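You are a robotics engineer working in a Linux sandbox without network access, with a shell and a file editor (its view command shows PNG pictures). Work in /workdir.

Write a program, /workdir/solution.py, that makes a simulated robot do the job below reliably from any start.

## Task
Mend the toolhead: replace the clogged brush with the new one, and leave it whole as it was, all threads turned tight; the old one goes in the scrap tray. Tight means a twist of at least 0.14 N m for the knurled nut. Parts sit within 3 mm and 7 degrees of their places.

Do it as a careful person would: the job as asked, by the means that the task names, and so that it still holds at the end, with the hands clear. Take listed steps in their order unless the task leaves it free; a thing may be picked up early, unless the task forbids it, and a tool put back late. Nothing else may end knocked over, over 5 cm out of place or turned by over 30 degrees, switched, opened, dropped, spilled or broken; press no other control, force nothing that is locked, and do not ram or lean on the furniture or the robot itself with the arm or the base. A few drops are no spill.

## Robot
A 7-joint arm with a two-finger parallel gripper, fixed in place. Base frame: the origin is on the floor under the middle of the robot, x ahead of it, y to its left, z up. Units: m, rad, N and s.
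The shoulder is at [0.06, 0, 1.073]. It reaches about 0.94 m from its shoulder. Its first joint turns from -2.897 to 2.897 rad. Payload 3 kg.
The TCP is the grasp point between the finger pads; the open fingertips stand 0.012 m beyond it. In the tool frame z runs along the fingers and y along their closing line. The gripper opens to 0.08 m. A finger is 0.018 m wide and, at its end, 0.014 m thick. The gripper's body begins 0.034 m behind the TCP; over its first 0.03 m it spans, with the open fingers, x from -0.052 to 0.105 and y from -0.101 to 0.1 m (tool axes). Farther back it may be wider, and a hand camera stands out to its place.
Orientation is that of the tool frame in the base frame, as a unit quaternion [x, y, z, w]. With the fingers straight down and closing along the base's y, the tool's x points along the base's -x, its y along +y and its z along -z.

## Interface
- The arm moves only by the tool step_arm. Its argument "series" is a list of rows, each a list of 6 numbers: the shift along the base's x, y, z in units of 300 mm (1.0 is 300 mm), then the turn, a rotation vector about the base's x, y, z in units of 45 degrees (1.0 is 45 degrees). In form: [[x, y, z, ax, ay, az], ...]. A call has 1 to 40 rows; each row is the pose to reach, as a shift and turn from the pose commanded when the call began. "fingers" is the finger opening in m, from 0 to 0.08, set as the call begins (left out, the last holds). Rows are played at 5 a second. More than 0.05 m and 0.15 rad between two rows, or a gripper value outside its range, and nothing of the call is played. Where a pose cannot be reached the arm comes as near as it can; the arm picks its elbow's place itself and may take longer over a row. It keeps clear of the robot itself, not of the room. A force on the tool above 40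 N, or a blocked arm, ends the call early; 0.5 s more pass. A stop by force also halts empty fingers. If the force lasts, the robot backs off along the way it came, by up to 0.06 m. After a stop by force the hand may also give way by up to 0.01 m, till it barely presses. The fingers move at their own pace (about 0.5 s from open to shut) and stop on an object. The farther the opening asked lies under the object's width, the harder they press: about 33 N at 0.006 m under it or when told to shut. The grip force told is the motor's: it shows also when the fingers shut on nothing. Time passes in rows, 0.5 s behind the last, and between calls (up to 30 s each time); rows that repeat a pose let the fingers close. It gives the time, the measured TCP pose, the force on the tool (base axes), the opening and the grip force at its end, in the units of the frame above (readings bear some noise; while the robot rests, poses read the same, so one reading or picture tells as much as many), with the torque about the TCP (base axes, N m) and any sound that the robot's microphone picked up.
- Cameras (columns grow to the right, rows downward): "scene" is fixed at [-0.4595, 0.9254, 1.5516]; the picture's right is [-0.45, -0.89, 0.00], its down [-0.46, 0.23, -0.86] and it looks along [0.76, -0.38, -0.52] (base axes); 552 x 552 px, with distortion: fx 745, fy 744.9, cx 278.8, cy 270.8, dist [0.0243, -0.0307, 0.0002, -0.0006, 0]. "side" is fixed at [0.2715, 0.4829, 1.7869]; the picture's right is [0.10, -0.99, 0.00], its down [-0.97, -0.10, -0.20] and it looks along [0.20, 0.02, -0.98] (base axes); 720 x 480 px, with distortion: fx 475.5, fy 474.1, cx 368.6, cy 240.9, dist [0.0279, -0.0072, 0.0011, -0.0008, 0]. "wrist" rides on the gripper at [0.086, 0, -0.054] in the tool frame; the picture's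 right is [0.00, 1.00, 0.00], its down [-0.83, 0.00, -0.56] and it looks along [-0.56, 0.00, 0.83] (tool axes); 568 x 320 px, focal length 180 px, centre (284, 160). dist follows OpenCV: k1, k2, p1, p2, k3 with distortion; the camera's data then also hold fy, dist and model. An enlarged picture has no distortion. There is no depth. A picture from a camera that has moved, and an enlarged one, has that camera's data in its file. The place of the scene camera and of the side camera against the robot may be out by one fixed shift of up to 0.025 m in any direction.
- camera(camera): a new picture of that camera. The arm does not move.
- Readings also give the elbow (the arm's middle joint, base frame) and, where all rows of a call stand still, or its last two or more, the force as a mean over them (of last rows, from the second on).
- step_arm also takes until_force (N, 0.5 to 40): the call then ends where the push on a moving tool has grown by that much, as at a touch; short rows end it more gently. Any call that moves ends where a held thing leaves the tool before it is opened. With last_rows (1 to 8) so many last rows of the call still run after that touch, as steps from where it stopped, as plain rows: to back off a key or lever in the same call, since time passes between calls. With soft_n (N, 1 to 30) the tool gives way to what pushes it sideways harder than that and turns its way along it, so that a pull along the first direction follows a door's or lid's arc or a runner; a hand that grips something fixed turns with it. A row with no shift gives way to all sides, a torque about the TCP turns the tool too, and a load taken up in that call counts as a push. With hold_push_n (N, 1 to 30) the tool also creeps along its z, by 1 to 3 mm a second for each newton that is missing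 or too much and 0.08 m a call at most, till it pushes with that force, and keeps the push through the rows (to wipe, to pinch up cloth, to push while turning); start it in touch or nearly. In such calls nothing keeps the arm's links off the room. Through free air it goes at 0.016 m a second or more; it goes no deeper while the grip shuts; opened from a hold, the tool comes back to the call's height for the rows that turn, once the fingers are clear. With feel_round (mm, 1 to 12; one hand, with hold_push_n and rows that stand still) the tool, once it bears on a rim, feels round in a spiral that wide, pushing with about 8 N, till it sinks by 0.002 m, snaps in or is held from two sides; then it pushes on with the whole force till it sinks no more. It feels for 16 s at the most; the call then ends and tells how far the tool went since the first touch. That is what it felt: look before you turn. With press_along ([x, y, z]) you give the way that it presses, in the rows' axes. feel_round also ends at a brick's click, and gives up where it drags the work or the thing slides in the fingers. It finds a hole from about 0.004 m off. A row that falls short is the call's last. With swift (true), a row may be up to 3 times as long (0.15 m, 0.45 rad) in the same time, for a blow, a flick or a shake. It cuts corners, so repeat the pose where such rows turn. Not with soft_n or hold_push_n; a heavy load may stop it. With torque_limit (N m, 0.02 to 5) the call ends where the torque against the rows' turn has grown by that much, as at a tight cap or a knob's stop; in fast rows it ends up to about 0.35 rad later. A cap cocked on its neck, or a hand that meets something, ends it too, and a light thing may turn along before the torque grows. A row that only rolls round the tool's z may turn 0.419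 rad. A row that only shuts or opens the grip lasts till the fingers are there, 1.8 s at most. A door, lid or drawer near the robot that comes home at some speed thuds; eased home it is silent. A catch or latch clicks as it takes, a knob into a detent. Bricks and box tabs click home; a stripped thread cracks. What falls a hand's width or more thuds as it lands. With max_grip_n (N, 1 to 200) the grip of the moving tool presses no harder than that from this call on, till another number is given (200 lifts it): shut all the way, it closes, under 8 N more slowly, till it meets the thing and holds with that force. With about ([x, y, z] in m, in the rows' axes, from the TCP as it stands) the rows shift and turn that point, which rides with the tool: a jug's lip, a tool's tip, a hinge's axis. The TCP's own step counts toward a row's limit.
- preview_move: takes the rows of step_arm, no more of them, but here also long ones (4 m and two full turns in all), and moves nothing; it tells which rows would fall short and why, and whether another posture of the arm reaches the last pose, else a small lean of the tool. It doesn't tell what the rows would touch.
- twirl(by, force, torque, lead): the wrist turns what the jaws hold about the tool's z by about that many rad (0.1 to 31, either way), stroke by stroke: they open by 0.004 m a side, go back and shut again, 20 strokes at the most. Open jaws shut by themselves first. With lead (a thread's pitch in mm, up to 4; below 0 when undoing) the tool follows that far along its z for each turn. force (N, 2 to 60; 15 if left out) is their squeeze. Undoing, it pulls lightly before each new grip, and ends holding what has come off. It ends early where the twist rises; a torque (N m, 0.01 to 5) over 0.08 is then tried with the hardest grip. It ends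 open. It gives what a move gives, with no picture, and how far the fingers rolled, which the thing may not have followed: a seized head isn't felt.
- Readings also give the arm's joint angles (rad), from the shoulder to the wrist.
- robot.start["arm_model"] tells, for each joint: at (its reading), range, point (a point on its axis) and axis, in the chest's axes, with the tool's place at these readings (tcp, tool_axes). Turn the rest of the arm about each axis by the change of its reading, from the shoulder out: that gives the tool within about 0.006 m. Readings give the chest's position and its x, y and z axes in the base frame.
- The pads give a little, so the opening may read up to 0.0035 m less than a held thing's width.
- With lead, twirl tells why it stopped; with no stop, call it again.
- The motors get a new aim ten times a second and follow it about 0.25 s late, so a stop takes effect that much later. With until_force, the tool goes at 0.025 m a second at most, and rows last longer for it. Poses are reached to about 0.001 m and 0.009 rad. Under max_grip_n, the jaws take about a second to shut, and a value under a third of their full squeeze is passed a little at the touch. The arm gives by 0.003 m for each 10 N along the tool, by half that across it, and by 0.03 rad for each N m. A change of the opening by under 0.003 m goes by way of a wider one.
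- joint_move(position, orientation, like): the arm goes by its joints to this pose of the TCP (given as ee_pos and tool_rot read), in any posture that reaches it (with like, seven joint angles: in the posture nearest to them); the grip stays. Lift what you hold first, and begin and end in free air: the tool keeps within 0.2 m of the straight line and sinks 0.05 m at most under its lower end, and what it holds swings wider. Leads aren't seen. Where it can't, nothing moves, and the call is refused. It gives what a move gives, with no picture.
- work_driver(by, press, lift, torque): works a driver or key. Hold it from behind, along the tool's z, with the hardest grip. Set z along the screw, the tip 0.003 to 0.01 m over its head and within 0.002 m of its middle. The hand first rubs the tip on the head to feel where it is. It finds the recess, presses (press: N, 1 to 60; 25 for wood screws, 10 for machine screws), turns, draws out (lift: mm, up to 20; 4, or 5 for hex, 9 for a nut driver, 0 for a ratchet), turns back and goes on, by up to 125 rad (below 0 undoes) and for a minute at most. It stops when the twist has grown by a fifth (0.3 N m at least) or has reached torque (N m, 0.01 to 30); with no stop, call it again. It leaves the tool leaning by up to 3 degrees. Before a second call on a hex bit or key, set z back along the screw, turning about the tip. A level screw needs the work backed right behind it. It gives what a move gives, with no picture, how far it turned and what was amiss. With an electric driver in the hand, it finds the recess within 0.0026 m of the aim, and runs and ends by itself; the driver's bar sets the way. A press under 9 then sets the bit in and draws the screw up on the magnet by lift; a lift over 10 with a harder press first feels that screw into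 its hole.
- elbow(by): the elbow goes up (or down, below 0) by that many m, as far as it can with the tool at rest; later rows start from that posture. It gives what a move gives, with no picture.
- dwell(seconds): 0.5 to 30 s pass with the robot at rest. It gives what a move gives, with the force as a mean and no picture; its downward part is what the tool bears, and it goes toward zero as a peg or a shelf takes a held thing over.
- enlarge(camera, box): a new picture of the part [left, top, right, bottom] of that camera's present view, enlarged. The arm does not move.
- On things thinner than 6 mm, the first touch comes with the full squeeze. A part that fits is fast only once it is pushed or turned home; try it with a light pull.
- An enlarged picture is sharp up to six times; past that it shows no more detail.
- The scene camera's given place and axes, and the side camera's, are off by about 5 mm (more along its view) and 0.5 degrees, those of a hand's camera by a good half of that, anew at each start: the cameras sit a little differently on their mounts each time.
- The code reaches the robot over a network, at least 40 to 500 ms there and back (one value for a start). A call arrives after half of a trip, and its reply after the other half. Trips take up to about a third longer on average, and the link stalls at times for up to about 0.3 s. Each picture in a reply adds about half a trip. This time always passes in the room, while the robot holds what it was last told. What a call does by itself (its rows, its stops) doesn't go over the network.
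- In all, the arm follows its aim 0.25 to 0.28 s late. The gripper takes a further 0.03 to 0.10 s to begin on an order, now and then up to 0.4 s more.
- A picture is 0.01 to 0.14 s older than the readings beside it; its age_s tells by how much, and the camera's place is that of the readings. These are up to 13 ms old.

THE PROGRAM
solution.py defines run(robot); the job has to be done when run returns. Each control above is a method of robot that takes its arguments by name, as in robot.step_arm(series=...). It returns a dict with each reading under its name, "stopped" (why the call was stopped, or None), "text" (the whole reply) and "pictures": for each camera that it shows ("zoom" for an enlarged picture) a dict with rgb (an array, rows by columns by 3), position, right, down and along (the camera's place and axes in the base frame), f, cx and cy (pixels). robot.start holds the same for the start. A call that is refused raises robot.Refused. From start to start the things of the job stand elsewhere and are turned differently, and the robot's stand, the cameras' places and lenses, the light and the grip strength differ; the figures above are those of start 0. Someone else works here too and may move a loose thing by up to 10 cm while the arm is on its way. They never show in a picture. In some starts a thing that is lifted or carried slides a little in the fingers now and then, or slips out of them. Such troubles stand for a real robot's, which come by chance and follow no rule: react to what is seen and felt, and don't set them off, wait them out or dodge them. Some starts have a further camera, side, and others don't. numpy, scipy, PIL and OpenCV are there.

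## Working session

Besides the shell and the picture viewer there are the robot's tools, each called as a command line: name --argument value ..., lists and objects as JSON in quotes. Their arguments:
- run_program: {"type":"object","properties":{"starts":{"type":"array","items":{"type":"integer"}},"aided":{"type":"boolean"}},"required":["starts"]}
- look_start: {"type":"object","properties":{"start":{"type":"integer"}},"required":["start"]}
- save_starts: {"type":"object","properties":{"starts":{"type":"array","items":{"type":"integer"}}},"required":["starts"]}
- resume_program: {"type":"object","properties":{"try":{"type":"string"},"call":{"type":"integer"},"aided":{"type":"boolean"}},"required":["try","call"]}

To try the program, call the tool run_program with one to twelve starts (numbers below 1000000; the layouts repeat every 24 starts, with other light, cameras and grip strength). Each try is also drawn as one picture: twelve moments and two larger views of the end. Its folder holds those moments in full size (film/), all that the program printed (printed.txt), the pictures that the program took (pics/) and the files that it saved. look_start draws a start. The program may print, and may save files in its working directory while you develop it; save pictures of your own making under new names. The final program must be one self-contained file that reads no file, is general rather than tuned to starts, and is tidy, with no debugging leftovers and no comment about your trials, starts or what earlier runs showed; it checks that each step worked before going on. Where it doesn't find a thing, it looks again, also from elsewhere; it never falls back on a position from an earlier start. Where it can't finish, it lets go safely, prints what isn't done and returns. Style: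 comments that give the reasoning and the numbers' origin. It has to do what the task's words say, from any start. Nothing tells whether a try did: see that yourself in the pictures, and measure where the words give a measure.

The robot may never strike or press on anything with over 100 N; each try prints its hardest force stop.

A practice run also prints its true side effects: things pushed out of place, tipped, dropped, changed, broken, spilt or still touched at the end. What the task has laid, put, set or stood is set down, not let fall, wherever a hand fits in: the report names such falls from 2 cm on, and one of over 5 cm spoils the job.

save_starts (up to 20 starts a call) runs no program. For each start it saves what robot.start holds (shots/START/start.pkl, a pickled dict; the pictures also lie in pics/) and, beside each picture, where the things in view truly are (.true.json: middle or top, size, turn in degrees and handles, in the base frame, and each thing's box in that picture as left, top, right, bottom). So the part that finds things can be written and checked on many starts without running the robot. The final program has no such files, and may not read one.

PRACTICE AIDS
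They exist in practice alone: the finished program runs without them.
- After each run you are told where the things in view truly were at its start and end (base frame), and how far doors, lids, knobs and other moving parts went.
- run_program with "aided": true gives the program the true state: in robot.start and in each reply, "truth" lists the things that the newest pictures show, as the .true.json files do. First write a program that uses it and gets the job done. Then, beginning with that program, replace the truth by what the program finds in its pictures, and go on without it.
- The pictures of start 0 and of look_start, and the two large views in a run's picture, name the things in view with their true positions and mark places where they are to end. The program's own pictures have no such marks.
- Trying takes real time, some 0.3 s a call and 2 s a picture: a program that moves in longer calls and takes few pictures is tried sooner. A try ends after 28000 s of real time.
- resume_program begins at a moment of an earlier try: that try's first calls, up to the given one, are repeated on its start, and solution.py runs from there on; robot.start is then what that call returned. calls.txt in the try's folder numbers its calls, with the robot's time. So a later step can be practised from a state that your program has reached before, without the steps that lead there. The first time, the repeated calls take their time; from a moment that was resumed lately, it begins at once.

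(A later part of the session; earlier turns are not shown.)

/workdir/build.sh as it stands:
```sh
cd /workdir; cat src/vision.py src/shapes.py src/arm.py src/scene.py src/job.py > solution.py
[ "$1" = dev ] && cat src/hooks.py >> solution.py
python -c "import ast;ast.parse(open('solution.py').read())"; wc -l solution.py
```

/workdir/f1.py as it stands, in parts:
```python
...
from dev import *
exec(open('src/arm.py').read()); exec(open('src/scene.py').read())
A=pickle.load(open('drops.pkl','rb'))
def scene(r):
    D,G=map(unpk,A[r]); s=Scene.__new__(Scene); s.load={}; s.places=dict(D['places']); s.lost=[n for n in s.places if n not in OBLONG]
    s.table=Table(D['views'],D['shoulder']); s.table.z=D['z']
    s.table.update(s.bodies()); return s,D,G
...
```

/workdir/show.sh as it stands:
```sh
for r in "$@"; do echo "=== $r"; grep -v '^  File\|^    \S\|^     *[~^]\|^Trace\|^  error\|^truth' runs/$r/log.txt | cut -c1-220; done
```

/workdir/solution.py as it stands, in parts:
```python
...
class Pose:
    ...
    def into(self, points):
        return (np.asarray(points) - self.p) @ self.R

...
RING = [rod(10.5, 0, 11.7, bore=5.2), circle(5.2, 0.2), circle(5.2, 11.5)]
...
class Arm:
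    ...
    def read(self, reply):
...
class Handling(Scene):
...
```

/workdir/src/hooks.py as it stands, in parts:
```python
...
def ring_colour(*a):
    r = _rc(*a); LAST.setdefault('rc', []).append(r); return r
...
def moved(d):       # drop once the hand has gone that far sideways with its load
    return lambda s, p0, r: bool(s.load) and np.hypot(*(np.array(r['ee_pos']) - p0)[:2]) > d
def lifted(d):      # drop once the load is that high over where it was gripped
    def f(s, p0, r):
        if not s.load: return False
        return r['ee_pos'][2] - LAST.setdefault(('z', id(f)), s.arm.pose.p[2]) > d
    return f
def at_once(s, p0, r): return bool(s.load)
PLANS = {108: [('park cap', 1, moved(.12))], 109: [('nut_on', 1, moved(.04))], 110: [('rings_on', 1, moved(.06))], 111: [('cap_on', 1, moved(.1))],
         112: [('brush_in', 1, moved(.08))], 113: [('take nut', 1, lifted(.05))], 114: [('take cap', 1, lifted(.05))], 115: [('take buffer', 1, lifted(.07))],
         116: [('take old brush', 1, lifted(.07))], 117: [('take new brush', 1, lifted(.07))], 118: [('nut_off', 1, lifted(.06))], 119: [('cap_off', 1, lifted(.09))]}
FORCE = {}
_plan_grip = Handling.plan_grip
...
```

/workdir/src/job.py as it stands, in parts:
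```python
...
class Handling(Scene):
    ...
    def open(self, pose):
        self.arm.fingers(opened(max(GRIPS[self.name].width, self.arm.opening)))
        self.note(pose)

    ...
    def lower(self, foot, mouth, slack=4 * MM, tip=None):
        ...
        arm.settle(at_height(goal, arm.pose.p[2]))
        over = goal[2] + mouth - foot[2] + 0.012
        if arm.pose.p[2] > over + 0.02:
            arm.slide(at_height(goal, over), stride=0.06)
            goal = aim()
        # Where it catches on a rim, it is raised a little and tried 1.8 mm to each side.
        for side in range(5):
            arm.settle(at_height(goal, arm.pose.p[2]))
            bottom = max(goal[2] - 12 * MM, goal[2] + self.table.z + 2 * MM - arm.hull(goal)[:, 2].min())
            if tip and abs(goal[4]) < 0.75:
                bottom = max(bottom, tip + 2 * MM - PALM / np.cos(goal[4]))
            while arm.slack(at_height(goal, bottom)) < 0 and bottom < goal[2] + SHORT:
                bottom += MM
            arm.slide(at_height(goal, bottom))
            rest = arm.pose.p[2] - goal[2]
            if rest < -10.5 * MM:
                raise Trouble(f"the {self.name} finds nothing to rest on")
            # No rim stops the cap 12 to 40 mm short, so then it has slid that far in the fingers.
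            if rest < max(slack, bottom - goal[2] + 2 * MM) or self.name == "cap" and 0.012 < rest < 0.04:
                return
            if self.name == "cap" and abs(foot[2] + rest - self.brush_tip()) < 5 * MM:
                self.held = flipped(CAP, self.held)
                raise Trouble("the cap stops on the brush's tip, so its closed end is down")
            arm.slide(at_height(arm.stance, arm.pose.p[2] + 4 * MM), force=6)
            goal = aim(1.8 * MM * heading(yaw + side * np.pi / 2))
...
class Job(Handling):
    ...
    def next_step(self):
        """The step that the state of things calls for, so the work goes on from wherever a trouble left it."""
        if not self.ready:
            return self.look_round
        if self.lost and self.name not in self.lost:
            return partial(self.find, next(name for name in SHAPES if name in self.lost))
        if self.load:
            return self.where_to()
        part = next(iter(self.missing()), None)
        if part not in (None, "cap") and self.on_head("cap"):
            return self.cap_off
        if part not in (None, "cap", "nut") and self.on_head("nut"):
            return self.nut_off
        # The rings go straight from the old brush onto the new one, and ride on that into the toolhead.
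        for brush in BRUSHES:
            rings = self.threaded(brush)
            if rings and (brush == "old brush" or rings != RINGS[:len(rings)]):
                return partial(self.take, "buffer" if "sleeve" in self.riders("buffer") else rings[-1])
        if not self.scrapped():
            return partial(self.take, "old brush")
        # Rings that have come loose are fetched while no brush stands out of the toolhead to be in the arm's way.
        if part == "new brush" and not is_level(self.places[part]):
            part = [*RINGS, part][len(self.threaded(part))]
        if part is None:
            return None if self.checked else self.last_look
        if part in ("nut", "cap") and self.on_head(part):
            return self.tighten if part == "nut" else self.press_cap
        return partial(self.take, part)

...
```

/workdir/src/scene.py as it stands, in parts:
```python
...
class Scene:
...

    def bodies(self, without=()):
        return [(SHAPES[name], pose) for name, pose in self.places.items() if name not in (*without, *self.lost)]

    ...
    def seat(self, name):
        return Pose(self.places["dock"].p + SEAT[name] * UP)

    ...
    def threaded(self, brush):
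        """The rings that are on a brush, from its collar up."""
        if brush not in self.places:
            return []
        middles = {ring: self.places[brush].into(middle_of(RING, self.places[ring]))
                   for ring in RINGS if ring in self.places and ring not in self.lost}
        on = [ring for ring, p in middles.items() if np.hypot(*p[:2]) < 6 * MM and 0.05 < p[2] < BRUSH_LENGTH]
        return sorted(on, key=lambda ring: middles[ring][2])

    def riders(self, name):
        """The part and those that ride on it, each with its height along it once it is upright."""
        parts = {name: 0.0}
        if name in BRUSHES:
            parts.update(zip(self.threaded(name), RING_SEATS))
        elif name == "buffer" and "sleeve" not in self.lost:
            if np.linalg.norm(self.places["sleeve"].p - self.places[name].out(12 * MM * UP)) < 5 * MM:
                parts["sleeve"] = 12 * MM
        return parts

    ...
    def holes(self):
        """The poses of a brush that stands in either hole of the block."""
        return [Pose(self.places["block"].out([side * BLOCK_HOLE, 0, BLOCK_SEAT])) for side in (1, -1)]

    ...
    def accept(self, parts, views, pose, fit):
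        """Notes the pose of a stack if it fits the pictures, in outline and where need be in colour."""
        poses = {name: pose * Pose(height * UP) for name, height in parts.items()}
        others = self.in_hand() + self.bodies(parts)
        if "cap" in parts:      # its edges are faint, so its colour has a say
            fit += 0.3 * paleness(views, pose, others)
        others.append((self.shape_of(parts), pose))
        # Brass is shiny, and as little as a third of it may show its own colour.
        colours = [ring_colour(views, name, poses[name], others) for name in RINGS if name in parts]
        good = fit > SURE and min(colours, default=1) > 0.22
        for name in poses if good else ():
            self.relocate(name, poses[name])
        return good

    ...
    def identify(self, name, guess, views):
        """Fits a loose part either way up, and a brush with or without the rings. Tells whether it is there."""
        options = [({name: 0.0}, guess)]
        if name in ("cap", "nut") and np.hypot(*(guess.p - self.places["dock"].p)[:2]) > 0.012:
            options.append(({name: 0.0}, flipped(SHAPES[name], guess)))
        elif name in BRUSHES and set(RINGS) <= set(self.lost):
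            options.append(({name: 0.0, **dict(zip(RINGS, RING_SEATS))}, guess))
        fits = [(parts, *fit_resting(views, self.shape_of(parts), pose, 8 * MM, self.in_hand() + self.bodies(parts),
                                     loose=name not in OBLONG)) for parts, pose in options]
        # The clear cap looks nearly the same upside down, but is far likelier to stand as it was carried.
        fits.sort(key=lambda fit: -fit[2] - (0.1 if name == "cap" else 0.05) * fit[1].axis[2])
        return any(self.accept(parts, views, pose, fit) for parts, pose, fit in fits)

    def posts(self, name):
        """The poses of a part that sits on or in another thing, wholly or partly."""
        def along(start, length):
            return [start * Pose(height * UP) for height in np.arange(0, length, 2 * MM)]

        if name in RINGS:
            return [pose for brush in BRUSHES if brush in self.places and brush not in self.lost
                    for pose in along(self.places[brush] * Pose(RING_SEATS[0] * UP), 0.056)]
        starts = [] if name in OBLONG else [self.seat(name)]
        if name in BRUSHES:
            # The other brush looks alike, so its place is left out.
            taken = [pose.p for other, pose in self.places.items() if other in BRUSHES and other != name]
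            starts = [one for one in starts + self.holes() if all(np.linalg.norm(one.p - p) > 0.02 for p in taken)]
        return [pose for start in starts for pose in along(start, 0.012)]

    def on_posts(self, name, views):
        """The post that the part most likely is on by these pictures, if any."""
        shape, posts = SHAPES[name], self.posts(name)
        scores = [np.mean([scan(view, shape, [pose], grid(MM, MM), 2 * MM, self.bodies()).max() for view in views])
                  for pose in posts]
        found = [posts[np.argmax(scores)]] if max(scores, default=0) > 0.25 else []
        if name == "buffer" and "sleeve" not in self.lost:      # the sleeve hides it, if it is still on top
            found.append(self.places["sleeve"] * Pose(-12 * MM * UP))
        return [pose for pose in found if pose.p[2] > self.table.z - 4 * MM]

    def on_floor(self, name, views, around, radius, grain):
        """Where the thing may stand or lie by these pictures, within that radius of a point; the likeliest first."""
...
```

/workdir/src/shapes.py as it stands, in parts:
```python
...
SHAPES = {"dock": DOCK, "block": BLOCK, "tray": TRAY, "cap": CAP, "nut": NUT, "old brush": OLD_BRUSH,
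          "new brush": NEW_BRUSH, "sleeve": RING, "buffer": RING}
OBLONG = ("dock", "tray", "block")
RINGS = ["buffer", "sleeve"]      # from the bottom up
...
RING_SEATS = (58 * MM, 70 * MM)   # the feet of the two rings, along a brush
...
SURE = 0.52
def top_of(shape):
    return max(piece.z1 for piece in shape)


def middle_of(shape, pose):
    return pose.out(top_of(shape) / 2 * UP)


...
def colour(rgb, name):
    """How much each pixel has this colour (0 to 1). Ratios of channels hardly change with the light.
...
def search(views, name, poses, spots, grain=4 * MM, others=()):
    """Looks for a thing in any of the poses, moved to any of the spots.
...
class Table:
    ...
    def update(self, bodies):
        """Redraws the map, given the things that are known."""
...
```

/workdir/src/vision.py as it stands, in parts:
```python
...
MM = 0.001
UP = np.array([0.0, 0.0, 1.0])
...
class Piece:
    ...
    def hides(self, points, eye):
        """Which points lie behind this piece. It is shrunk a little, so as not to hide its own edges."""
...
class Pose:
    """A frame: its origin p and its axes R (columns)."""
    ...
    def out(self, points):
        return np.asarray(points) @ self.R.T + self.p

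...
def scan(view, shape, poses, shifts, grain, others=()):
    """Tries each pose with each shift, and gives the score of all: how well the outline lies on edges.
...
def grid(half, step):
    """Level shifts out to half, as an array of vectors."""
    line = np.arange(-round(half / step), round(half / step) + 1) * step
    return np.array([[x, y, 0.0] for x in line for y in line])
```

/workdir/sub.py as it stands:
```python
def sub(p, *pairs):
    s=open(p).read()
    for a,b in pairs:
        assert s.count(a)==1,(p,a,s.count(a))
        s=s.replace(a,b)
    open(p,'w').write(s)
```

```bash
cd /workdir && bash show.sh 036_start111 | sed -n '/== cap_on/,$p' | grep -v "best cost" | cut -c1-200 | head -120
```

```text
== cap_on call 388 t 882 real 1491 cpu 100 
   #389 INJECTED DROP at [0.7558, -0.0498, 1.0007]
Trouble: a part slipped from the fingers
   #392 dwell p=[0.7559, -0.0506, 1.0007] w=0.0001/23.4 F=[-0.04, -0.11, 0.01]  
   #394 elbow [0.289, 0.0047, 1.3057] [0.091, 0.531, -0.206, 1.511, 0.119, 1.11, 0.883] None
   #394 elbow p=[0.7559, -0.0506, 1.0008] w=0.0678/0.0 F=[-0.2, -0.3, 0.1]  {'out of reach, approached as far as the arm can': 'row 1'}
== find cap call 394 t 894 real 1501 cpu 101 lost ['cap']
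  #397 glance moved=False {'cap': 'err [-44.1 -98.6 214.7] tilt 0/90'}
  #399 glance moved=False {'cap': 'err [-44.1 -98.6 214.7] tilt 0/90'}
  #399 on_posts cap []
  #399 on_floor cap r=0.200 [([0.736, 0.02, 0.764], 'err [-64.1 -28.4   2.2] tilt 90/90'), ([0.701, 0.045, 0.764], 'err [-99.1  -3.4   2.2] tilt 90/90'), ([0.801, 0.045, 0.761], 'err [ 0.9 -3.4 -0.8] 
  #403 on_floor cap r=0.012 [([0.738, 0.008, 0.764], 'err [-62.1 -40.4   2.2] tilt 90/90')]
  #403 locate cap NO sup 0.42  d=[ -72.2   63.8 -164.5] err [-62.  -36.8  -2.9] tilt 89/90
  #403 locate cap NO sup 0.40  d=[  34.8   60.  -163.7] err [-63.6 -35.8  -5.1] tilt 92/90
  #409 on_floor cap r=0.012 [([0.701, 0.051, 0.764], 'err [-99.1   2.6   2.2] tilt 90/90')]
  #409 locate cap NO sup 0.37  d=[ -53.8   43.8 -159.5] err [-98.9  -0.2   1.3] tilt 89/90
  #409 locate cap NO sup 0.36  d=[ -53.9  154.3 -164.3] err [-97.3   1.5  -4.2] tilt 90/90
  #414 on_floor cap r=0.012 [([0.799, 0.047, 0.761], 'err [-1.1 -1.4 -0.8] tilt 90/90')]
  #414 locate cap ok sup 0.72  d=[  21.1   48.  -160.7] err [-0.2 -1.1 -0.5] tilt 90/90
== take cap call 414 t 967 real 1574 cpu 129 
  #416 at [0.7865 0.0182 0.7615] yaw -89 (rel -91) tilt 46 slack 0.044
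  #417 measure cap ok sup 0.71  d=[0.2 0.2 0. ] err [ 0.  -0.9 -0.5] tilt 90/90
   #429 step_arm p=[0.787, 0.0184, 0.8001] w=0.0798/0.2 F=[-0.8, -0.5, -0.3] stopped in row 1: TOUCH 
   #430 step_arm p=[0.7876, 0.0182, 0.7997] w=0.0798/0.5 F=[-0.3, -0.4, -0.3] stopped in row 1: TOUCH 
Trouble: the hand met something on its way down
   #437 elbow [0.3434, -0.0465, 1.2278] [-0.18, 0.815, 0.035, 1.278, 0.794, 1.319, 1.082] None
   #437 elbow p=[0.7883, 0.019, 0.9363] w=0.0798/0.1 F=[0.3, 0.3, -0.1]  {'out of reach, approached as far as the arm can': 'row 1'}
== take cap call 437 t 1011 real 1611 cpu 131 
  #439 at [0.7867 0.0185 0.7615] yaw -89 (rel -91) tilt 29 slack 0.058
  #440 measure cap ok sup 0.77  d=[-0.2 -0.1  0. ] err [-0.1 -1.  -0.5] tilt 90/90
   #450 step_arm p=[0.7864, 0.0186, 0.8021] w=0.0798/0.6 F=[0.2, -1.2, 0.6] stopped in row 1: TOUCH 
   #451 step_arm p=[0.7865, 0.0187, 0.8022] w=0.0798/0.1 F=[0.5, -0.3, 0.2] stopped in row 1: TOUCH 
Trouble: the hand met something on its way down
   #458 elbow [0.3338, -0.0148, 1.2507] [-0.042, 0.742, -0.061, 1.342, 0.588, 1.185, 1.208] None
   #458 elbow p=[0.7882, 0.0194, 0.9375] w=0.0798/0.0 F=[0.0, 0.1, 0.2]  {'out of reach, approached as far as the arm can': 'row 1'}
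== take cap call 458 t 1045 real 1640 cpu 133 
  #460 glance moved=True {'tray': 'err [ 8.7 20.3 -1.7] tilt 0/0'}
  #461 glance moved=False {'tray': 'err [ 8.7 20.3 -1.7] tilt 0/0'}
  #461 at [0.7865 0.0183 0.7615] yaw -89 (rel -91) tilt 14 slack 0.066
  #462 measure cap ok sup 0.73  d=[0.1 0.2 0. ] err [-0.1 -0.8 -0.5] tilt 90/90
   #474 step_arm p=[0.7878, 0.0188, 0.8037] w=0.0798/0.0 F=[-0.6, -0.6, 0.2] stopped in row 1: TOUCH 
   #475 step_arm p=[0.7878, 0.0188, 0.8036] w=0.0799/0.6 F=[-0.3, -0.4, 0.7] stopped in row 1: TOUCH 
Trouble: the hand met something on its way down
   #482 elbow [0.3264, 0.012, 1.2627] [0.087, 0.707, -0.155, 1.391, 0.394, 1.089, 1.335] None
   #482 elbow p=[0.7872, 0.0194, 0.9364] w=0.0798/0.1 F=[0.4, -0.3, -0.2]  {'out of reach, approached as far as the arm can': 'row 1'}
== take cap call 482 t 1082 real 1672 cpu 137 
  #487 glance moved=False {'tray': 'err [ 8.7 20.3 -1.7] tilt 0/0'}
  #487 at [0.8132 0.0759 0.7614] yaw 91 (rel 85) tilt 29 slack 0.020
  #488 measure cap ok sup 0.76  d=[-0.3 -0.3  0. ] err [-0.4 -1.1 -0.5] tilt 90/90
   #501 step_arm p=[0.8133, 0.0752, 0.7817] w=0.0798/0.0 F=[-0.7, -0.6, 0.8] stopped in row 1: TOUCH 
   #502 step_arm p=[0.8128, 0.0756, 0.7802] w=0.0798/0.1 F=[-1.0, 0.5, -0.9] stopped in row 1: TOUCH 
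   #503 step_arm p=[0.813, 0.0755, 0.7763] w=0.0798/0.0 F=[-0.3, 0.5, 0.3] stopped in row 1: TOUCH 
  #507 shut ['cap'] w 0.0423 [ 0.0758 -0.      0.041 ] [-0.88  0.   -0.48]
== lay_handy cap call 515 t 1139 real 1712 cpu 139 
  #516 held cap sup 0.63 dfoot=[6.  0.3 1.9] swing 0.009 side -0.002 err [-0.7 -0.7  0.9] tilt 90/89
   #517 step_arm p=[0.7366, 0.2297, 0.9445] w=0.0001/20.9 F=[-0.7, 1.7, 1.0] stopped in row 12: the held thing left the tool {'heard': 'thud'}
Trouble: a part slipped from the fingers
   #518 dwell p=[0.7376, 0.2278, 0.944] w=0.0001/20.9 F=[0.01, -0.03, 0.05]  
   #520 elbow [0.298, 0.0875, 1.278] [0.291, 0.634, 0.175, 1.529, -0.717, 1.051, -1.293] None
   #520 elbow p=[0.7376, 0.2278, 0.944] w=0.0676/0.0 F=[-0.4, -0.3, 0.5]  {'out of reach, approached as far as the arm can': 'row 1'}
== find cap call 520 t 1151 real 1724 cpu 142 lost ['cap']
  #522 glance moved=False {'tray': 'err [ 8.7 20.3 -1.7] tilt 0/0', 'cap': 'err [ -1.1  29.2 184.1] tilt 90/90'}
  #525 glance moved=True {'tray': 'err [-3.5 -7.  -1.7] tilt 0/0', 'cap': 'err [ -1.1  29.2 184.1] tilt 90/90'}
  #525 on_posts cap []
  #525 on_floor cap r=0.200 [([0.76, 0.168, 0.761], 'err [ 1.8  2.5 -0.8] tilt 90/90'), ([0.72, 0.018, 0.797], 'err [ -38.2 -147.5   34.6] tilt 0/90'), ([0.7, 0.068, 0.764], 'err [-58.2 -97.5   2.2] t
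  #530 on_floor cap r=0.012 [([0.756, 0.164, 0.761], 'err [-2.2 -1.5 -0.8] tilt 90/90')]
  #530 locate cap ok sup 0.72  d=[ -21.6  -37.5 -184.8] err [-0.9 -1.  -0.5] tilt 90/90
== take cap call 530 t 1183 real 1756 cpu 157 
  #533 glance moved=False {'tray': 'err [-3.5 -7.  -1.7] tilt 0/0'}
  #533 at [0.7535 0.1964 0.7615] yaw 122 (rel 106) tilt 0 slack 0.074
  #534 measure cap ok sup 0.75  d=[ 0.1 -0.6  0. ] err [-0.6 -1.6 -0.5] tilt 90/90
  #548 shut ['cap'] w 0.0422 [ 0.0857 -0.     -0.0006] [-1.  0.  0.]
== lay_handy cap call 556 t 1235 real 1793 cpu 160 
  #557 held cap sup 0.88 dfoot=[-0.5  0.   1.9] swing 0.024 side -0.000 err [ 0.2 -1.3 -1.4] tilt 89/89
  #559 glance moved=False {'tray': 'err [-3.5 -7.  -1.7] tilt 0/0'}
  #559 at [0.6494 0.4887 0.7607] yaw 173 (rel 133) tilt 1 slack 0.032
  #560 held cap sup 0.90 dfoot=[ 0.2  0.5 -1.3] swing -0.013 side -0.000 err [ 0.9 -0.7 -0.9] tilt 91/91
   #568 step_arm p=[0.6501, 0.4893, 0.7607] w=0.0422/29.9 F=[0.3, -0.3, 0.2] stopped in row 1: TOUCH 
   #569 step_arm p=[0.6498, 0.4888, 0.7607] w=0.0422/29.8 F=[-0.3, 0.0, 0.2] stopped in row 1: TOUCH 
  #572 measure cap ok sup 0.83  d=[-0.3 -2.2  0. ] err [-0.2 -1.3 -0.8] tilt 90/90
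== take cap call 572 t 1267 real 1827 cpu 165 
  #575 glance moved=False {'tray': 'err [-3.5 -7.  -1.7] tilt 0/0'}
  #575 at [0.6485 0.488  0.7612] yaw 172 (rel 132) tilt 46 slack 0.093
  #576 measure cap ok sup 0.71  d=[-1.   0.1  0. ] err [-1.2 -1.2 -0.8] tilt 90/90
  #592 shut ['cap'] w 0.0421 [0.0599 0.     0.0612] [-0.7   0.   -0.72]
== cap_on call 600 t 1314 real 1860 cpu 167 
  #603 glance moved=False {'tray': 'err [-3.5 -7.  -1.7] tilt 0/0'}
  #603 at [0.7194 0.0492 0.8788] yaw 109 (rel 105) tilt -44 slack 0.086
  #604 held cap sup 0.68 dfoot=[ 1.  -0.5 -1.2] swing -0.006 side 0.003 err [-0.2 -1.3  0. ] tilt 1/1
   #626 step_arm p=[0.719, 0.0501, 0.8823] w=0.0421/30.0 F=[0.0, 0.5, -0.4] stopped in row 1: TOUCH 
   #627 step_arm p=[0.719, 0.05, 0.8822] w=0.0421/29.8 F=[-0.1, -0.1, 1.1] stopped in row 1: TOUCH 
  #627 lowered cap off [ 0.3 -0.1  3.6]
  #633 measure cap ok sup 0.68  d=[0.2 0.7 0. ] err [-0.3 -0.4 -2.4] tilt 0/0
  #635 glance moved=False {'tray': 'err [-3.5 -7.  -1.7] tilt 0/0'}
  #635 at [0.7197 0.0496 0.8712] yaw 39 (rel 35) tilt 0 slack 0.141
  #636 measure cap ok sup 0.73  d=[-0.2 -0.1  0. ] err [-0.5 -0.4 -2.4] tilt 0/0
  #646 shut ['cap'] w 0.0435 [-0.0003  0.      0.0783] [-0.  0. -1.]
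   #647 step_arm p=[0.7199, 0.0498, 0.8703] w=0.0435/30.5 F=[-1.1, 0.4, -0.3] stopped in row 5: TOUCH {'heard': 'snap'}
   #650 dwell p=[0.7202, 0.0499, 0.8812] w=0.0435/29.5 F=[-0.12, -0.21, -2.51]  
   #652 step_arm p=[0.7199, 0.0499, 0.8703] w=0.0435/30.0 F=[-0.1, -0.1, -1.7] stopped in row 1: TOUCH 
  #655 measure cap ok sup 0.67  d=[0.2 0.5 0. ] err [-0.2 -0.6 -1.4] tilt 0/0
== last_look call 655 t 1396 real 1949 cpu 174 
  #657 glance moved=True {}
  #658 measure tray ok sup 0.75  d=[ 0.  -0.5 -0. ] err [ 1.  -1.2 -1.7] tilt 0/0
  #659 measure old brush ok sup 0.85  d=[-1.8 -0.5  0. ] err [-0.1 -0.9  0.6] tilt 96/96
== end call 659 t 1402 real 1958 cpu 177 
The toolhead is mended, and the old brush is in the tray.
real 1959.590852022171
```

```bash
cd /workdir && for f in runs/03[0-6]_*/log.txt; do grep -H "\(measure\|locate\) \(buffer\|sleeve\|new brush\|old brush\) .*sup [0-9.]* \[" $f; done | sed 's/runs\///; s/\/log.txt://' > /tmp/rc.txt; python3 - <<'E'
import re
rows=[]
for l in open('/tmp/rc.txt'):
    m=re.search(r'(measure|locate) (buffer|sleeve|new brush|old brush) (ok|NO) sup ([\d.]+) \[([^\]]*)\]',l)
    c=[float(x) for x in m[5].split()]
    rows.append((l.split()[0],m[1],m[2],m[3],float(m[4]),c))
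for name in ('buffer','sleeve','new brush','old brush'):
    R=[r for r in rows if r[2]==name and r[3]=='ok' and r[0]!='036_start112']
    if not R: continue
    print(name,len(R),'sup',sorted(r[4] for r in R)[:8],'c0',sorted(r[5][0] for r in R)[:10],'c1',sorted(r[5][1] for r in R if len(r[5])>1)[:10])
print([r for r in rows if r[3]=='NO' and r[0]!='036_start112'])
E
grep -h "lowered" runs/03[0-6]_*/log.txt | awk '{v=$NF; gsub(/\]/,"",v); if (v=="") {v=$(NF-1)}; if (v+0<-3 || v+0>5) print}' 
```

```text
buffer 125 sup [0.71, 0.73, 0.74, 0.75, 0.76, 0.77, 0.77, 0.77] c0 [0.61, 0.63, 0.64, 0.64, 0.7, 0.7, 0.7, 0.7, 0.7, 0.72] c1 [0.48, 0.48, 0.48, 0.48, 0.49, 0.49, 0.49, 0.49, 0.5, 0.5]
sleeve 16 sup [0.86, 0.87, 0.89, 0.9, 0.9, 0.91, 0.93, 0.93] c0 [0.51, 0.52, 0.61, 0.65, 0.71, 0.74, 0.74, 0.75, 0.79, 0.79] c1 []
new brush 109 sup [0.59, 0.6, 0.62, 0.62, 0.63, 0.63, 0.66, 0.66] c0 [0.67, 0.67, 0.68, 0.69, 0.69, 0.69, 0.7, 0.71, 0.71, 0.71] c1 [0.37, 0.39, 0.4, 0.45, 0.45, 0.45, 0.47, 0.49, 0.54, 0.59]
[('033_start18', 'locate', 'buffer', 'NO', 0.9, [0.03]), ('036_start110', 'locate', 'sleeve', 'NO', 0.42, [0.37]), ('036_start110', 'locate', 'sleeve', 'NO', 0.41, [0.03])]
  #271 lowered new brush off [ 0.5 -0.1  5.8]
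  #434 lowered buffer off [0.4 0.3 6.9]
  #53 lowered cap off [-0.2  0.1 -5.7]
  #315 lowered buffer off [-0.4  0.2 17.5]
  #1071 lowered nut off [ 0.   0.  19.5]
  #183 lowered buffer off [ 0.2 -0.1 -9.5]
  #592 lowered sleeve off [-0.2 -0.4 70.3]
```

```bash
cd /workdir && cp -r src old/src_v2g && cat sub.py && python3 - <<'E'
import sys; sys.path.insert(0,'/workdir')
from sub import sub
sub('src/scene.py',
('''        # Brass is shiny, and as little as a third of it may show its own colour.
        colours = [ring_colour(views, name, poses[name], others) for name in RINGS if name in parts]
        good = fit > SURE and min(colours, default=1) > 0.22
''','''        # Rubber shows its colour all over, but shiny brass on as little as a third.
        coloured = [ring_colour(views, name, poses[name], others) > least
                    for name, least in zip(RINGS, (0.45, 0.22)) if name in parts]
        # A single ring has so few edges that half of them can fit by chance.
        good = all(coloured) and fit > (0.68 if len(coloured) == len(parts) == 1 else SURE)
'''),
('''        return any(self.accept(parts, views, pose, fit) for parts, pose, fit in fits)
''','''        return any(self.accept(parts, views, pose, fit) for parts, pose, fit in fits if self.vacant(name, pose))

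    def vacant(self, name, pose):
        """Whether a part can be in that pose without being taken for a thing that looks like it.

        The brushes look alike, and so do the rings and the brushes' collars, which are 53 mm up their handles.
        """
        alike = {other: top_of(SHAPES[name]) / 2 for other in (RINGS if name in RINGS else BRUSHES)}
        if name in RINGS:
            alike.update(dict.fromkeys(BRUSHES, 53 * MM))
        middle = middle_of(SHAPES[name], pose)
        return name not in alike or all(
            np.linalg.norm(self.places[other].out(height * UP) - middle) > (6 * MM if name in RINGS else 0.02)
            for other, height in alike.items() if other in self.places and other not in (name, *self.lost))
'''),
('''        if name in RINGS:
            return [pose for brush in BRUSHES if brush in self.places and brush not in self.lost
                    for pose in along(self.places[brush] * Pose(RING_SEATS[0] * UP), 0.056)]
        starts = [] if name in OBLONG else [self.seat(name)]
        if name in BRUSHES:
            # The other brush looks alike, so its place is left out.
            taken = [pose.p for other, pose in self.places.items() if other in BRUSHES and other != name]
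            starts = [one for one in starts + self.holes() if all(np.linalg.norm(one.p - p) > 0.02 for p in taken)]
        return [pose for start in starts for pose in along(start, 0.012)]

    def on_posts(self, name, views):
        """The post that the part most likely is on by these pictures, if any."""
        shape, posts = SHAPES[name], self.posts(name)
        scores = [np.mean([scan(view, shape, [pose], grid(MM, MM), 2 * MM, self.bodies()).max() for view in views])
                  for pose in posts]
        found = [posts[np.argmax(scores)]] if max(scores, default=0) > 0.25 else []
        if name == "buffer" and "sleeve" not in self.lost:      # the sleeve hides it, if it is still on top
            found.append(self.places["sleeve"] * Pose(-12 * MM * UP))
        return [pose for pose in found if pose.p[2] > self.table.z - 4 * MM]
''','''        if name in RINGS:
            return [pose for collar in self.collars() for pose in along(collar, 0.056)]
        starts = [] if name in OBLONG else [self.seat(name)] + self.holes() * (name in BRUSHES)
        return [pose for start in starts for pose in along(start, 0.012)]

    def collars(self):
        """The poses of a ring that rests on the collar of either brush."""
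        return [self.places[brush] * Pose(RING_SEATS[0] * UP)
                for brush in BRUSHES if brush in self.places and brush not in self.lost]

    def on_posts(self, name, views):
        """The post that the part most likely is on by these pictures, if any, and the places where a ring hides."""
        shape, posts = SHAPES[name], [pose for pose in self.posts(name) if self.vacant(name, pose)]
        scores = [np.mean([scan(view, shape, [pose], grid(MM, MM), 2 * MM, self.bodies()).max() for view in views])
                  for pose in posts]
        found = [posts[np.argmax(scores)]] if max(scores, default=0) > 0.25 else []
        # The sleeve may hide the buffer, or have been lifted without it.
        if name == "buffer" and "sleeve" not in self.lost:
            found += [self.places["sleeve"] * Pose(-12 * MM * UP), *self.collars()]
        return [pose for pose in found if pose.p[2] > self.table.z - 4 * MM and self.vacant(name, pose)]
'''))
sub('src/job.py',
('''            bottom = max(goal[2] - 12 * MM, goal[2] + self.table.z''','''            bottom = max(goal[2] - 16 * MM, goal[2] + self.table.z'''),
('''            if rest < -10.5 * MM:
''','''            # A sleeve that has lost its buffer goes 12 mm deeper; the look after letting go will show that.
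            if rest < -14.5 * MM:
'''),
('''        for brush in BRUSHES:
            rings = self.threaded(brush)''','''        for brush in reversed(BRUSHES):
            rings = self.threaded(brush)'''))
E
sed -n '/def find/,/raise Hopeless/p' src/scene.py | head -5
```

```text
def sub(p, *pairs):
    s=open(p).read()
    for a,b in pairs:
        assert s.count(a)==1,(p,a,s.count(a))
        s=s.replace(a,b)
    open(p,'w').write(s)
    def find(self, name):
        """Looks for a lost thing: from all sides round its last place, then to the left and to the right."""
        last, tried = self.places[name].p, []
        for aside in (0, 0.25, -0.25):
            point, views = last + aside * heading(self.arm.bearing(last) + np.pi / 2), []
```

```bash
cd /workdir && python3 - <<'E'
import sys,re; sys.path.insert(0,'/workdir')
from sub import sub
s=open('src/scene.py').read()
a=s.index('    def vacant(self'); b=s.index('    def posts(self')
s=s[:a]+'''    def vacant(self, name, pose):
        """Whether a part in that pose is not just another thing that looks like it."""
        family = BRUSHES if name in BRUSHES else RINGS if name in RINGS else ()
        taken = [self.places[other] for other in family if other != name and self.known(other)]
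        if name in RINGS:      # a brush's collar is nearly as big as a ring, and reddish
            taken += [ring * Pose(-11 * MM * UP) for ring in self.collars()]
        shape = SHAPES[name]
        return all(np.linalg.norm(middle_of(shape, other) - middle_of(shape, pose)) > min(top_of(shape) / 2, 0.02)
                   for other in taken)

'''+s[b:]
open('src/scene.py','w').write(s)
sub('src/scene.py',
('''        return [self.places[brush] * Pose(RING_SEATS[0] * UP)
                for brush in BRUSHES if brush in self.places and brush not in self.lost]
''','''        return [self.places[brush] * Pose(RING_SEATS[0] * UP) for brush in BRUSHES if self.known(brush)]
'''),
('''        # The sleeve may hide the buffer, or have been lifted without it.
        if name == "buffer" and "sleeve" not in self.lost:
            found += [self.places["sleeve"] * Pose(-12 * MM * UP), *self.collars()]
''','''        if name == "buffer":      # the sleeve may hide it, or have been lifted without it
            found += [self.places["sleeve"] * Pose(-12 * MM * UP)] if self.known("sleeve") else []
            found += self.collars()
'''),
('''        elif name == "buffer" and "sleeve" not in self.lost:
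            if np''','''        elif name == "buffer" and self.known("sleeve"):
            if np'''),
('''        middles = {ring: self.places[brush].into(middle_of(RING, self.places[ring]))
                   for ring in RINGS if ring in self.places and ring not in self.lost}
''','''        rings = filter(self.known, RINGS)
        middles = {ring: self.places[brush].into(middle_of(RING, self.places[ring])) for ring in rings}
'''),
('''    def bodies(self, without=()):
''','''    def known(self, name):
        """Whether a thing is neither in the fingers nor lost."""
        return name in self.places and name not in self.lost

    def bodies(self, without=()):
'''))
s=open('src/hooks.py').read()
a=s.index('PLANS = {'); b=s.index('FORCE = {}')
s=s[:a]+'''PLANS = {123: [('rings_on', 1, moved(.03))], 126: [('take buffer', 1, lifted(.07))], 127: [('brush_in', 1, moved(.08))], 128: [('take new brush', 1, lifted(.07))],
         129: [('into_tray', 1, moved(.08))], 130: [('nut_on', 1, moved(.1))], 131: [('cap_on', 1, moved(.05))]}
HIGH = {120, 124, 125, 132, 133}
_grip_at = Handling.grip_at
def grip_at(s, name, pose, yaw, tilt):
    r = _grip_at(s, name, pose, yaw, tilt)
    if name == 'buffer' and STATE['key'] in HIGH and STATE['count'].get('take buffer') == 1: r[2] += .0125
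    return r
Handling.grip_at = grip_at
'''+s[b:]
open('src/hooks.py','w').write(s)
E
bash build.sh dev; python3 -m pyflakes solution.py 2>/dev/null | head; python3 -c "import solution"
```

```text
2170 solution.py
```

run_program --starts '[120,123,124,125,126,127,128,129,130,131,132,133]' --aided true

```text
start 120: the program ran to its end; ended at 896 s after 429 calls; force stops 0; side effects: none; picture: runs/037_start120/film.png
truly, at the start (base frame, m): new brush middle [0.364, 0.485, 0.806], turned -29.0 degrees; knurled nut middle [0.474, 0.474, 0.834], turned -45.0 degrees; storage cap middle [0.474, 0.474, 0.849], turned -45.0 degrees; clogged brush middle [0.474, 0.474, 0.832], turned -45.0 degrees; scrap tray top [0.754, 0.394, 0.744], turned -15.0 degrees; brush block middle [0.333, 0.502, 0.766], turned -29.0 degrees; toolhead body middle [0.474, 0.474, 0.783], turned -45.0 degrees
truly, at the end (base frame, m): new brush middle [0.472, 0.473, 0.832], turned -106.0 degrees; knurled nut middle [0.474, 0.473, 0.834], turned -11.0 degrees; storage cap middle [0.474, 0.473, 0.849], turned -54.0 degrees; clogged brush middle [0.749, 0.395, 0.752], turned 105.0 degrees; scrap tray top [0.754, 0.394, 0.744], turned -15.0 degrees; scrap tray middle [0.754, 0.394, 0.755], turned -15.0 degrees; toolhead body middle [0.474, 0.473, 0.783], turned -45.0 degrees; leaflet middle [0.563, 0.721, 0.873], turned -54.0 degrees; brush block middle [0.333, 0.503, 0.766], turned -29.0 degrees
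END | The toolhead is mended, and the old brush is in the tray.

start 123: the program ran to its end; ended at 1139 s after 556 calls; force stops 0; side effects: none; picture: runs/037_start123/film.png
truly, at the start (base frame, m): new brush middle [0.47, 0.591, 0.806], turned -57.0 degrees; knurled nut middle [0.474, 0.474, 0.834], turned -45.0 degrees; storage cap middle [0.474, 0.474, 0.849], turned -45.0 degrees; clogged brush middle [0.474, 0.474, 0.832], turned -45.0 degrees; scrap tray top [0.544, 0.29, 0.744], turned -23.0 degrees; scrap tray middle [0.544, 0.29, 0.755], turned -23.0 degrees; toolhead body middle [0.474, 0.474, 0.783], turned -45.0 degrees
truly, at the end (base frame, m): new brush middle [0.474, 0.474, 0.832], turned -56.0 degrees; knurled nut middle [0.474, 0.474, 0.834], turned -42.0 degrees; storage cap middle [0.474, 0.474, 0.849], turned -55.0 degrees; clogged brush middle [0.546, 0.291, 0.752], turned -99.0 degrees; scrap tray top [0.544, 0.29, 0.744], turned -23.0 degrees; scrap tray middle [0.544, 0.29, 0.755], turned -23.0 degrees; toolhead body middle [0.474, 0.474, 0.783], turned -45.0 degrees; brush block middle [0.451, 0.62, 0.766], turned -57.0 degrees
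END | Trouble: a part slipped from the fingers | The toolhead is mended, and the old brush is in the tray.

start 124: the program ran to its end; ended at 812 s after 433 calls; force stops 0; side effects: none; picture: runs/037_start124/film.png
truly, at the start (base frame, m): new brush middle [0.453, 0.61, 0.806], turned -50.0 degrees; knurled nut middle [0.58, 0.58, 0.834], turned -45.0 degrees; storage cap middle [0.58, 0.58, 0.849], turned -45.0 degrees; clogged brush middle [0.58, 0.58, 0.832], turned -45.0 degrees; scrap tray top [0.776, 0.434, 0.744], turned -17.0 degrees
truly, at the end (base frame, m): new brush middle [0.579, 0.579, 0.832], turned -18.0 degrees; knurled nut middle [0.58, 0.58, 0.834], turned -1.0 degrees; storage cap middle [0.58, 0.58, 0.849], turned -25.0 degrees; clogged brush middle [0.774, 0.439, 0.752], turned 81.0 degrees; scrap tray top [0.777, 0.434, 0.744], turned -17.0 degrees; scrap tray middle [0.777, 0.434, 0.755], turned -17.0 degrees; toolhead body middle [0.58, 0.58, 0.783], turned -45.0 degrees; brush block middle [0.43, 0.637, 0.766], turned -50.0 degrees
END | The toolhead is mended, and the old brush is in the tray.

start 125: the program ran to its end; ended at 800 s after 410 calls; force stops 0; side effects: none; picture: runs/037_start125/film.png
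truly, at the start (base frame, m): new brush middle [0.434, 0.784, 0.806], turned -40.0 degrees; knurled nut middle [0.509, 0.58, 0.834], turned -45.0 degrees; storage cap middle [0.509, 0.58, 0.849], turned -45.0 degrees; clogged brush middle [0.509, 0.58, 0.832], turned -45.0 degrees; scrap tray top [0.703, 0.353, 0.744], turned -22.0 degrees; toolhead body middle [0.509, 0.58, 0.783], turned -45.0 degrees
truly, at the end (base frame, m): new brush middle [0.51, 0.581, 0.832], turned -42.0 degrees; knurled nut middle [0.509, 0.58, 0.834], turned -86.0 degrees; storage cap middle [0.509, 0.58, 0.849], turned -54.0 degrees; clogged brush middle [0.704, 0.361, 0.752], turned 59.0 degrees; scrap tray top [0.704, 0.354, 0.744], turned -22.0 degrees; scrap tray middle [0.704, 0.354, 0.755], turned -22.0 degrees; toolhead body middle [0.509, 0.58, 0.783], turned -45.0 degrees; leaflet middle [0.726, 0.662, 0.873], turned -46.0 degrees
END | The toolhead is mended, and the old brush is in the tray.

start 126: the program ran to its end; ended at 918 s after 447 calls; force stops 0; side effects: none; picture: runs/037_start126/film.png
truly, at the start (base frame, m): new brush middle [0.396, 0.672, 0.806], turned -34.0 degrees; knurled nut middle [0.544, 0.615, 0.834], turned -45.0 degrees; storage cap middle [0.544, 0.615, 0.849], turned -45.0 degrees; clogged brush middle [0.544, 0.615, 0.832], turned -45.0 degrees; scrap tray top [0.62, 0.39, 0.744], turned -57.0 degrees
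truly, at the end (base frame, m): new brush middle [0.545, 0.615, 0.832], turned -26.0 degrees; knurled nut middle [0.545, 0.615, 0.834], turned -27.0 degrees; storage cap middle [0.545, 0.615, 0.849], turned -34.0 degrees; clogged brush middle [0.617, 0.392, 0.752], turned 42.0 degrees; scrap tray top [0.621, 0.389, 0.744], turned -57.0 degrees; scrap tray middle [0.621, 0.389, 0.755], turned -57.0 degrees; toolhead body middle [0.545, 0.615, 0.783], turned -45.0 degrees; brush block middle [0.367, 0.691, 0.766], turned -34.0 degrees
END | Trouble: a part slipped from the fingers | The toolhead is mended, and the old brush is in the tray.

start 127: the program ran to its end; ended at 935 s after 374 calls; force stops 0; side effects: none; picture: runs/037_start127/film.png
truly, at the start (base frame, m): new brush middle [0.579, 0.628, 0.806], turned -23.0 degrees; knurled nut middle [0.58, 0.509, 0.834], turned -45.0 degrees; storage cap middle [0.58, 0.509, 0.849], turned -45.0 degrees; clogged brush middle [0.58, 0.509, 0.832], turned -45.0 degrees; scrap tray top [0.743, 0.33, 0.744], turned -34.0 degrees
truly, at the end (base frame, m): new brush middle [0.512, 0.428, 0.749], turned -104.0 degrees; rubber buffer middle [0.54, 0.421, 0.75], turned 68.0 degrees; brass sleeve middle [0.551, 0.416, 0.75], turned -113.0 degrees; knurled nut middle [0.445, 0.545, 0.762], turned 166.0 degrees; storage cap middle [0.344, 0.696, 0.794], turned -61.0 degrees; clogged brush middle [0.743, 0.334, 0.752], turned 47.0 degrees; scrap tray top [0.744, 0.331, 0.744], turned -34.0 degrees; scrap tray middle [0.744, 0.331, 0.755], turned -34.0 degrees
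END | Trouble: a part slipped from the fingers | Stopping: the new brush is nowhere to be seen | Not done: the new brush is not fitted; the buffer is not fitted; the sleeve is not fitted;

start 128: the program ran to its end; ended at 878 s after 464 calls; force stops 0; side effects: none; picture: runs/037_start128/film.png
truly, at the start (base frame, m): new brush middle [0.447, 0.751, 0.806], turned -40.0 degrees; knurled nut middle [0.474, 0.474, 0.834], turned -45.0 degrees; storage cap middle [0.474, 0.474, 0.849], turned -45.0 degrees; clogged brush middle [0.474, 0.474, 0.832], turned -45.0 degrees; scrap tray top [0.634, 0.336, 0.744], turned -64.0 degrees; scrap tray middle [0.634, 0.336, 0.755], turned -64.0 degrees; toolhead body middle [0.474, 0.474, 0.783], turned -45.0 degrees
truly, at the end (base frame, m): new brush middle [0.474, 0.474, 0.832], turned -43.0 degrees; knurled nut middle [0.474, 0.474, 0.834], turned -2.0 degrees; storage cap middle [0.474, 0.474, 0.849], turned -54.0 degrees; clogged brush middle [0.633, 0.339, 0.752], turned 34.0 degrees; scrap tray top [0.634, 0.336, 0.744], turned -64.0 degrees; scrap tray middle [0.634, 0.336, 0.755], turned -64.0 degrees; toolhead body middle [0.474, 0.474, 0.783], turned -45.0 degrees; leaflet middle [0.762, 0.624, 0.873], turned -49.0 degrees
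END | Trouble: a part slipped from the fingers | Trouble: the fingers missed the nut | The toolhead is mended, and the old brush is in the tray.

start 129: the program ran to its end; ended at 1170 s after 622 calls; force stops 0; side effects: none; picture: runs/037_start129/film.png
truly, at the start (base frame, m): new brush middle [0.365, 0.582, 0.806], turned -49.0 degrees; knurled nut middle [0.509, 0.438, 0.834], turned -45.0 degrees; storage cap middle [0.509, 0.438, 0.849], turned -45.0 degrees; clogged brush middle [0.509, 0.438, 0.832], turned -45.0 degrees; scrap tray top [0.738, 0.173, 0.744], turned -10.0 degrees; brush block middle [0.342, 0.609, 0.766], turned -49.0 degrees
truly, at the end (base frame, m): new brush middle [0.51, 0.438, 0.832], turned -25.0 degrees; knurled nut middle [0.509, 0.438, 0.834], turned -40.0 degrees; storage cap middle [0.509, 0.438, 0.849], turned -55.0 degrees; clogged brush middle [0.738, 0.168, 0.752], turned 44.0 degrees; scrap tray top [0.732, 0.167, 0.744], turned -10.0 degrees; scrap tray middle [0.732, 0.167, 0.755], turned -10.0 degrees; toolhead body middle [0.509, 0.438, 0.783], turned -45.0 degrees; leaflet middle [0.769, 0.512, 0.873], turned -44.0 degrees
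END | Trouble: a part slipped from the fingers | Trouble: the fingers missed the old brush | Trouble: the old brush is not where it was put | Trouble: the fingers missed the nut | The toolhead is mended, and the old brush is in the tray.

start 130: the program ran to its end; ended at 1049 s after 466 calls; force stops 0; side effects: none; picture: runs/037_start130/film.png
truly, at the start (base frame, m): new brush middle [0.326, 0.521, 0.806], turned -84.0 degrees; knurled nut middle [0.438, 0.438, 0.834], turned -45.0 degrees; storage cap middle [0.438, 0.438, 0.849], turned -45.0 degrees; clogged brush middle [0.438, 0.438, 0.832], turned -45.0 degrees; scrap tray top [0.672, 0.322, 0.744], turned -70.0 degrees; brush block middle [0.322, 0.555, 0.766], turned -84.0 degrees
truly, at the end (base frame, m): new brush middle [0.438, 0.438, 0.832], turned -89.0 degrees; knurled nut middle [0.438, 0.438, 0.834], turned -29.0 degrees; storage cap middle [0.438, 0.438, 0.849], turned -65.0 degrees; clogged brush middle [0.675, 0.329, 0.752], turned 40.0 degrees; scrap tray top [0.672, 0.322, 0.744], turned -70.0 degrees; scrap tray middle [0.672, 0.322, 0.755], turned -70.0 degrees; toolhead body middle [0.438, 0.438, 0.783], turned -46.0 degrees; brush block middle [0.322, 0.556, 0.766], turned -84.0 degrees
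END | Trouble: the fingers missed the nut | Trouble: a part slipped from the fingers | The toolhead is mended, and the old brush is in the tray.

start 131: the program ran to its end; ended at 866 s after 439 calls; force stops 0; side effects: none; picture: runs/037_start131/film.png
truly, at the start (base frame, m): new brush middle [0.449, 0.602, 0.806], turned -64.0 degrees; knurled nut middle [0.544, 0.544, 0.834], turned -45.0 degrees; storage cap middle [0.544, 0.544, 0.849], turned -45.0 degrees; clogged brush middle [0.544, 0.544, 0.832], turned -45.0 degrees; scrap tray top [0.793, 0.338, 0.744], turned -32.0 degrees; toolhead body middle [0.544, 0.544, 0.783], turned -45.0 degrees; brush block middle [0.434, 0.634, 0.766], turned -64.0 degrees; scrap tray middle [0.793, 0.338, 0.755], turned -32.0 degrees
truly, at the end (base frame, m): new brush middle [0.544, 0.544, 0.832], turned -61.0 degrees; knurled nut middle [0.544, 0.545, 0.834], turned -41.0 degrees; storage cap middle [0.544, 0.545, 0.849], turned -60.0 degrees; clogged brush middle [0.783, 0.333, 0.752], turned -145.0 degrees; scrap tray top [0.793, 0.337, 0.744], turned -32.0 degrees; scrap tray middle [0.793, 0.337, 0.755], turned -32.0 degrees; toolhead body middle [0.544, 0.545, 0.783], turned -44.0 degrees
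END | Trouble: a part slipped from the fingers | The toolhead is mended, and the old brush is in the tray.

start 132: the program ran to its end; ended at 918 s after 400 calls; force stops 0; side effects: none; picture: runs/037_start132/film.png
truly, at the start (base frame, m): new brush middle [0.415, 0.628, 0.806], turned -60.0 degrees; knurled nut middle [0.474, 0.544, 0.834], turned -45.0 degrees; storage cap middle [0.474, 0.544, 0.849], turned -45.0 degrees; clogged brush middle [0.474, 0.544, 0.832], turned -45.0 degrees; scrap tray top [0.703, 0.399, 0.744], turned -11.0 degrees; toolhead body middle [0.474, 0.544, 0.783], turned -45.0 degrees
truly, at the end (base frame, m): new brush middle [0.476, 0.544, 0.832], turned -70.0 degrees; knurled nut middle [0.474, 0.544, 0.834], turned -7.0 degrees; storage cap middle [0.474, 0.544, 0.849], turned -75.0 degrees; clogged brush middle [0.701, 0.4, 0.752], turned 88.0 degrees; scrap tray top [0.703, 0.4, 0.744], turned -11.0 degrees; scrap tray middle [0.703, 0.4, 0.755], turned -11.0 degrees; toolhead body middle [0.474, 0.544, 0.783], turned -45.0 degrees; brush block middle [0.397, 0.659, 0.766], turned -60.0 degrees
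END | The toolhead is mended, and the old brush is in the tray.

start 133: the program ran to its end; ended at 1024 s after 503 calls; force stops 0; side effects: none; picture: runs/037_start133/film.png
truly, at the start (base frame, m): new brush middle [0.487, 0.795, 0.806], turned -34.0 degrees; knurled nut middle [0.58, 0.58, 0.834], turned -45.0 degrees; storage cap middle [0.58, 0.58, 0.849], turned -45.0 degrees; clogged brush middle [0.58, 0.58, 0.832], turned -45.0 degrees; scrap tray top [0.682, 0.419, 0.744], turned -79.0 degrees
truly, at the end (base frame, m): new brush middle [0.579, 0.58, 0.832], turned -36.0 degrees; knurled nut middle [0.58, 0.58, 0.834], turned 129.0 degrees; storage cap middle [0.58, 0.58, 0.849], turned -31.0 degrees; clogged brush middle [0.68, 0.423, 0.752], turned 37.0 degrees; scrap tray top [0.683, 0.42, 0.744], turned -79.0 degrees; scrap tray middle [0.683, 0.42, 0.755], turned -79.0 degrees; toolhead body middle [0.58, 0.58, 0.783], turned -45.0 degrees
END | Trouble: a part slipped from the fingers | The toolhead is mended, and the old brush is in the tray.
```

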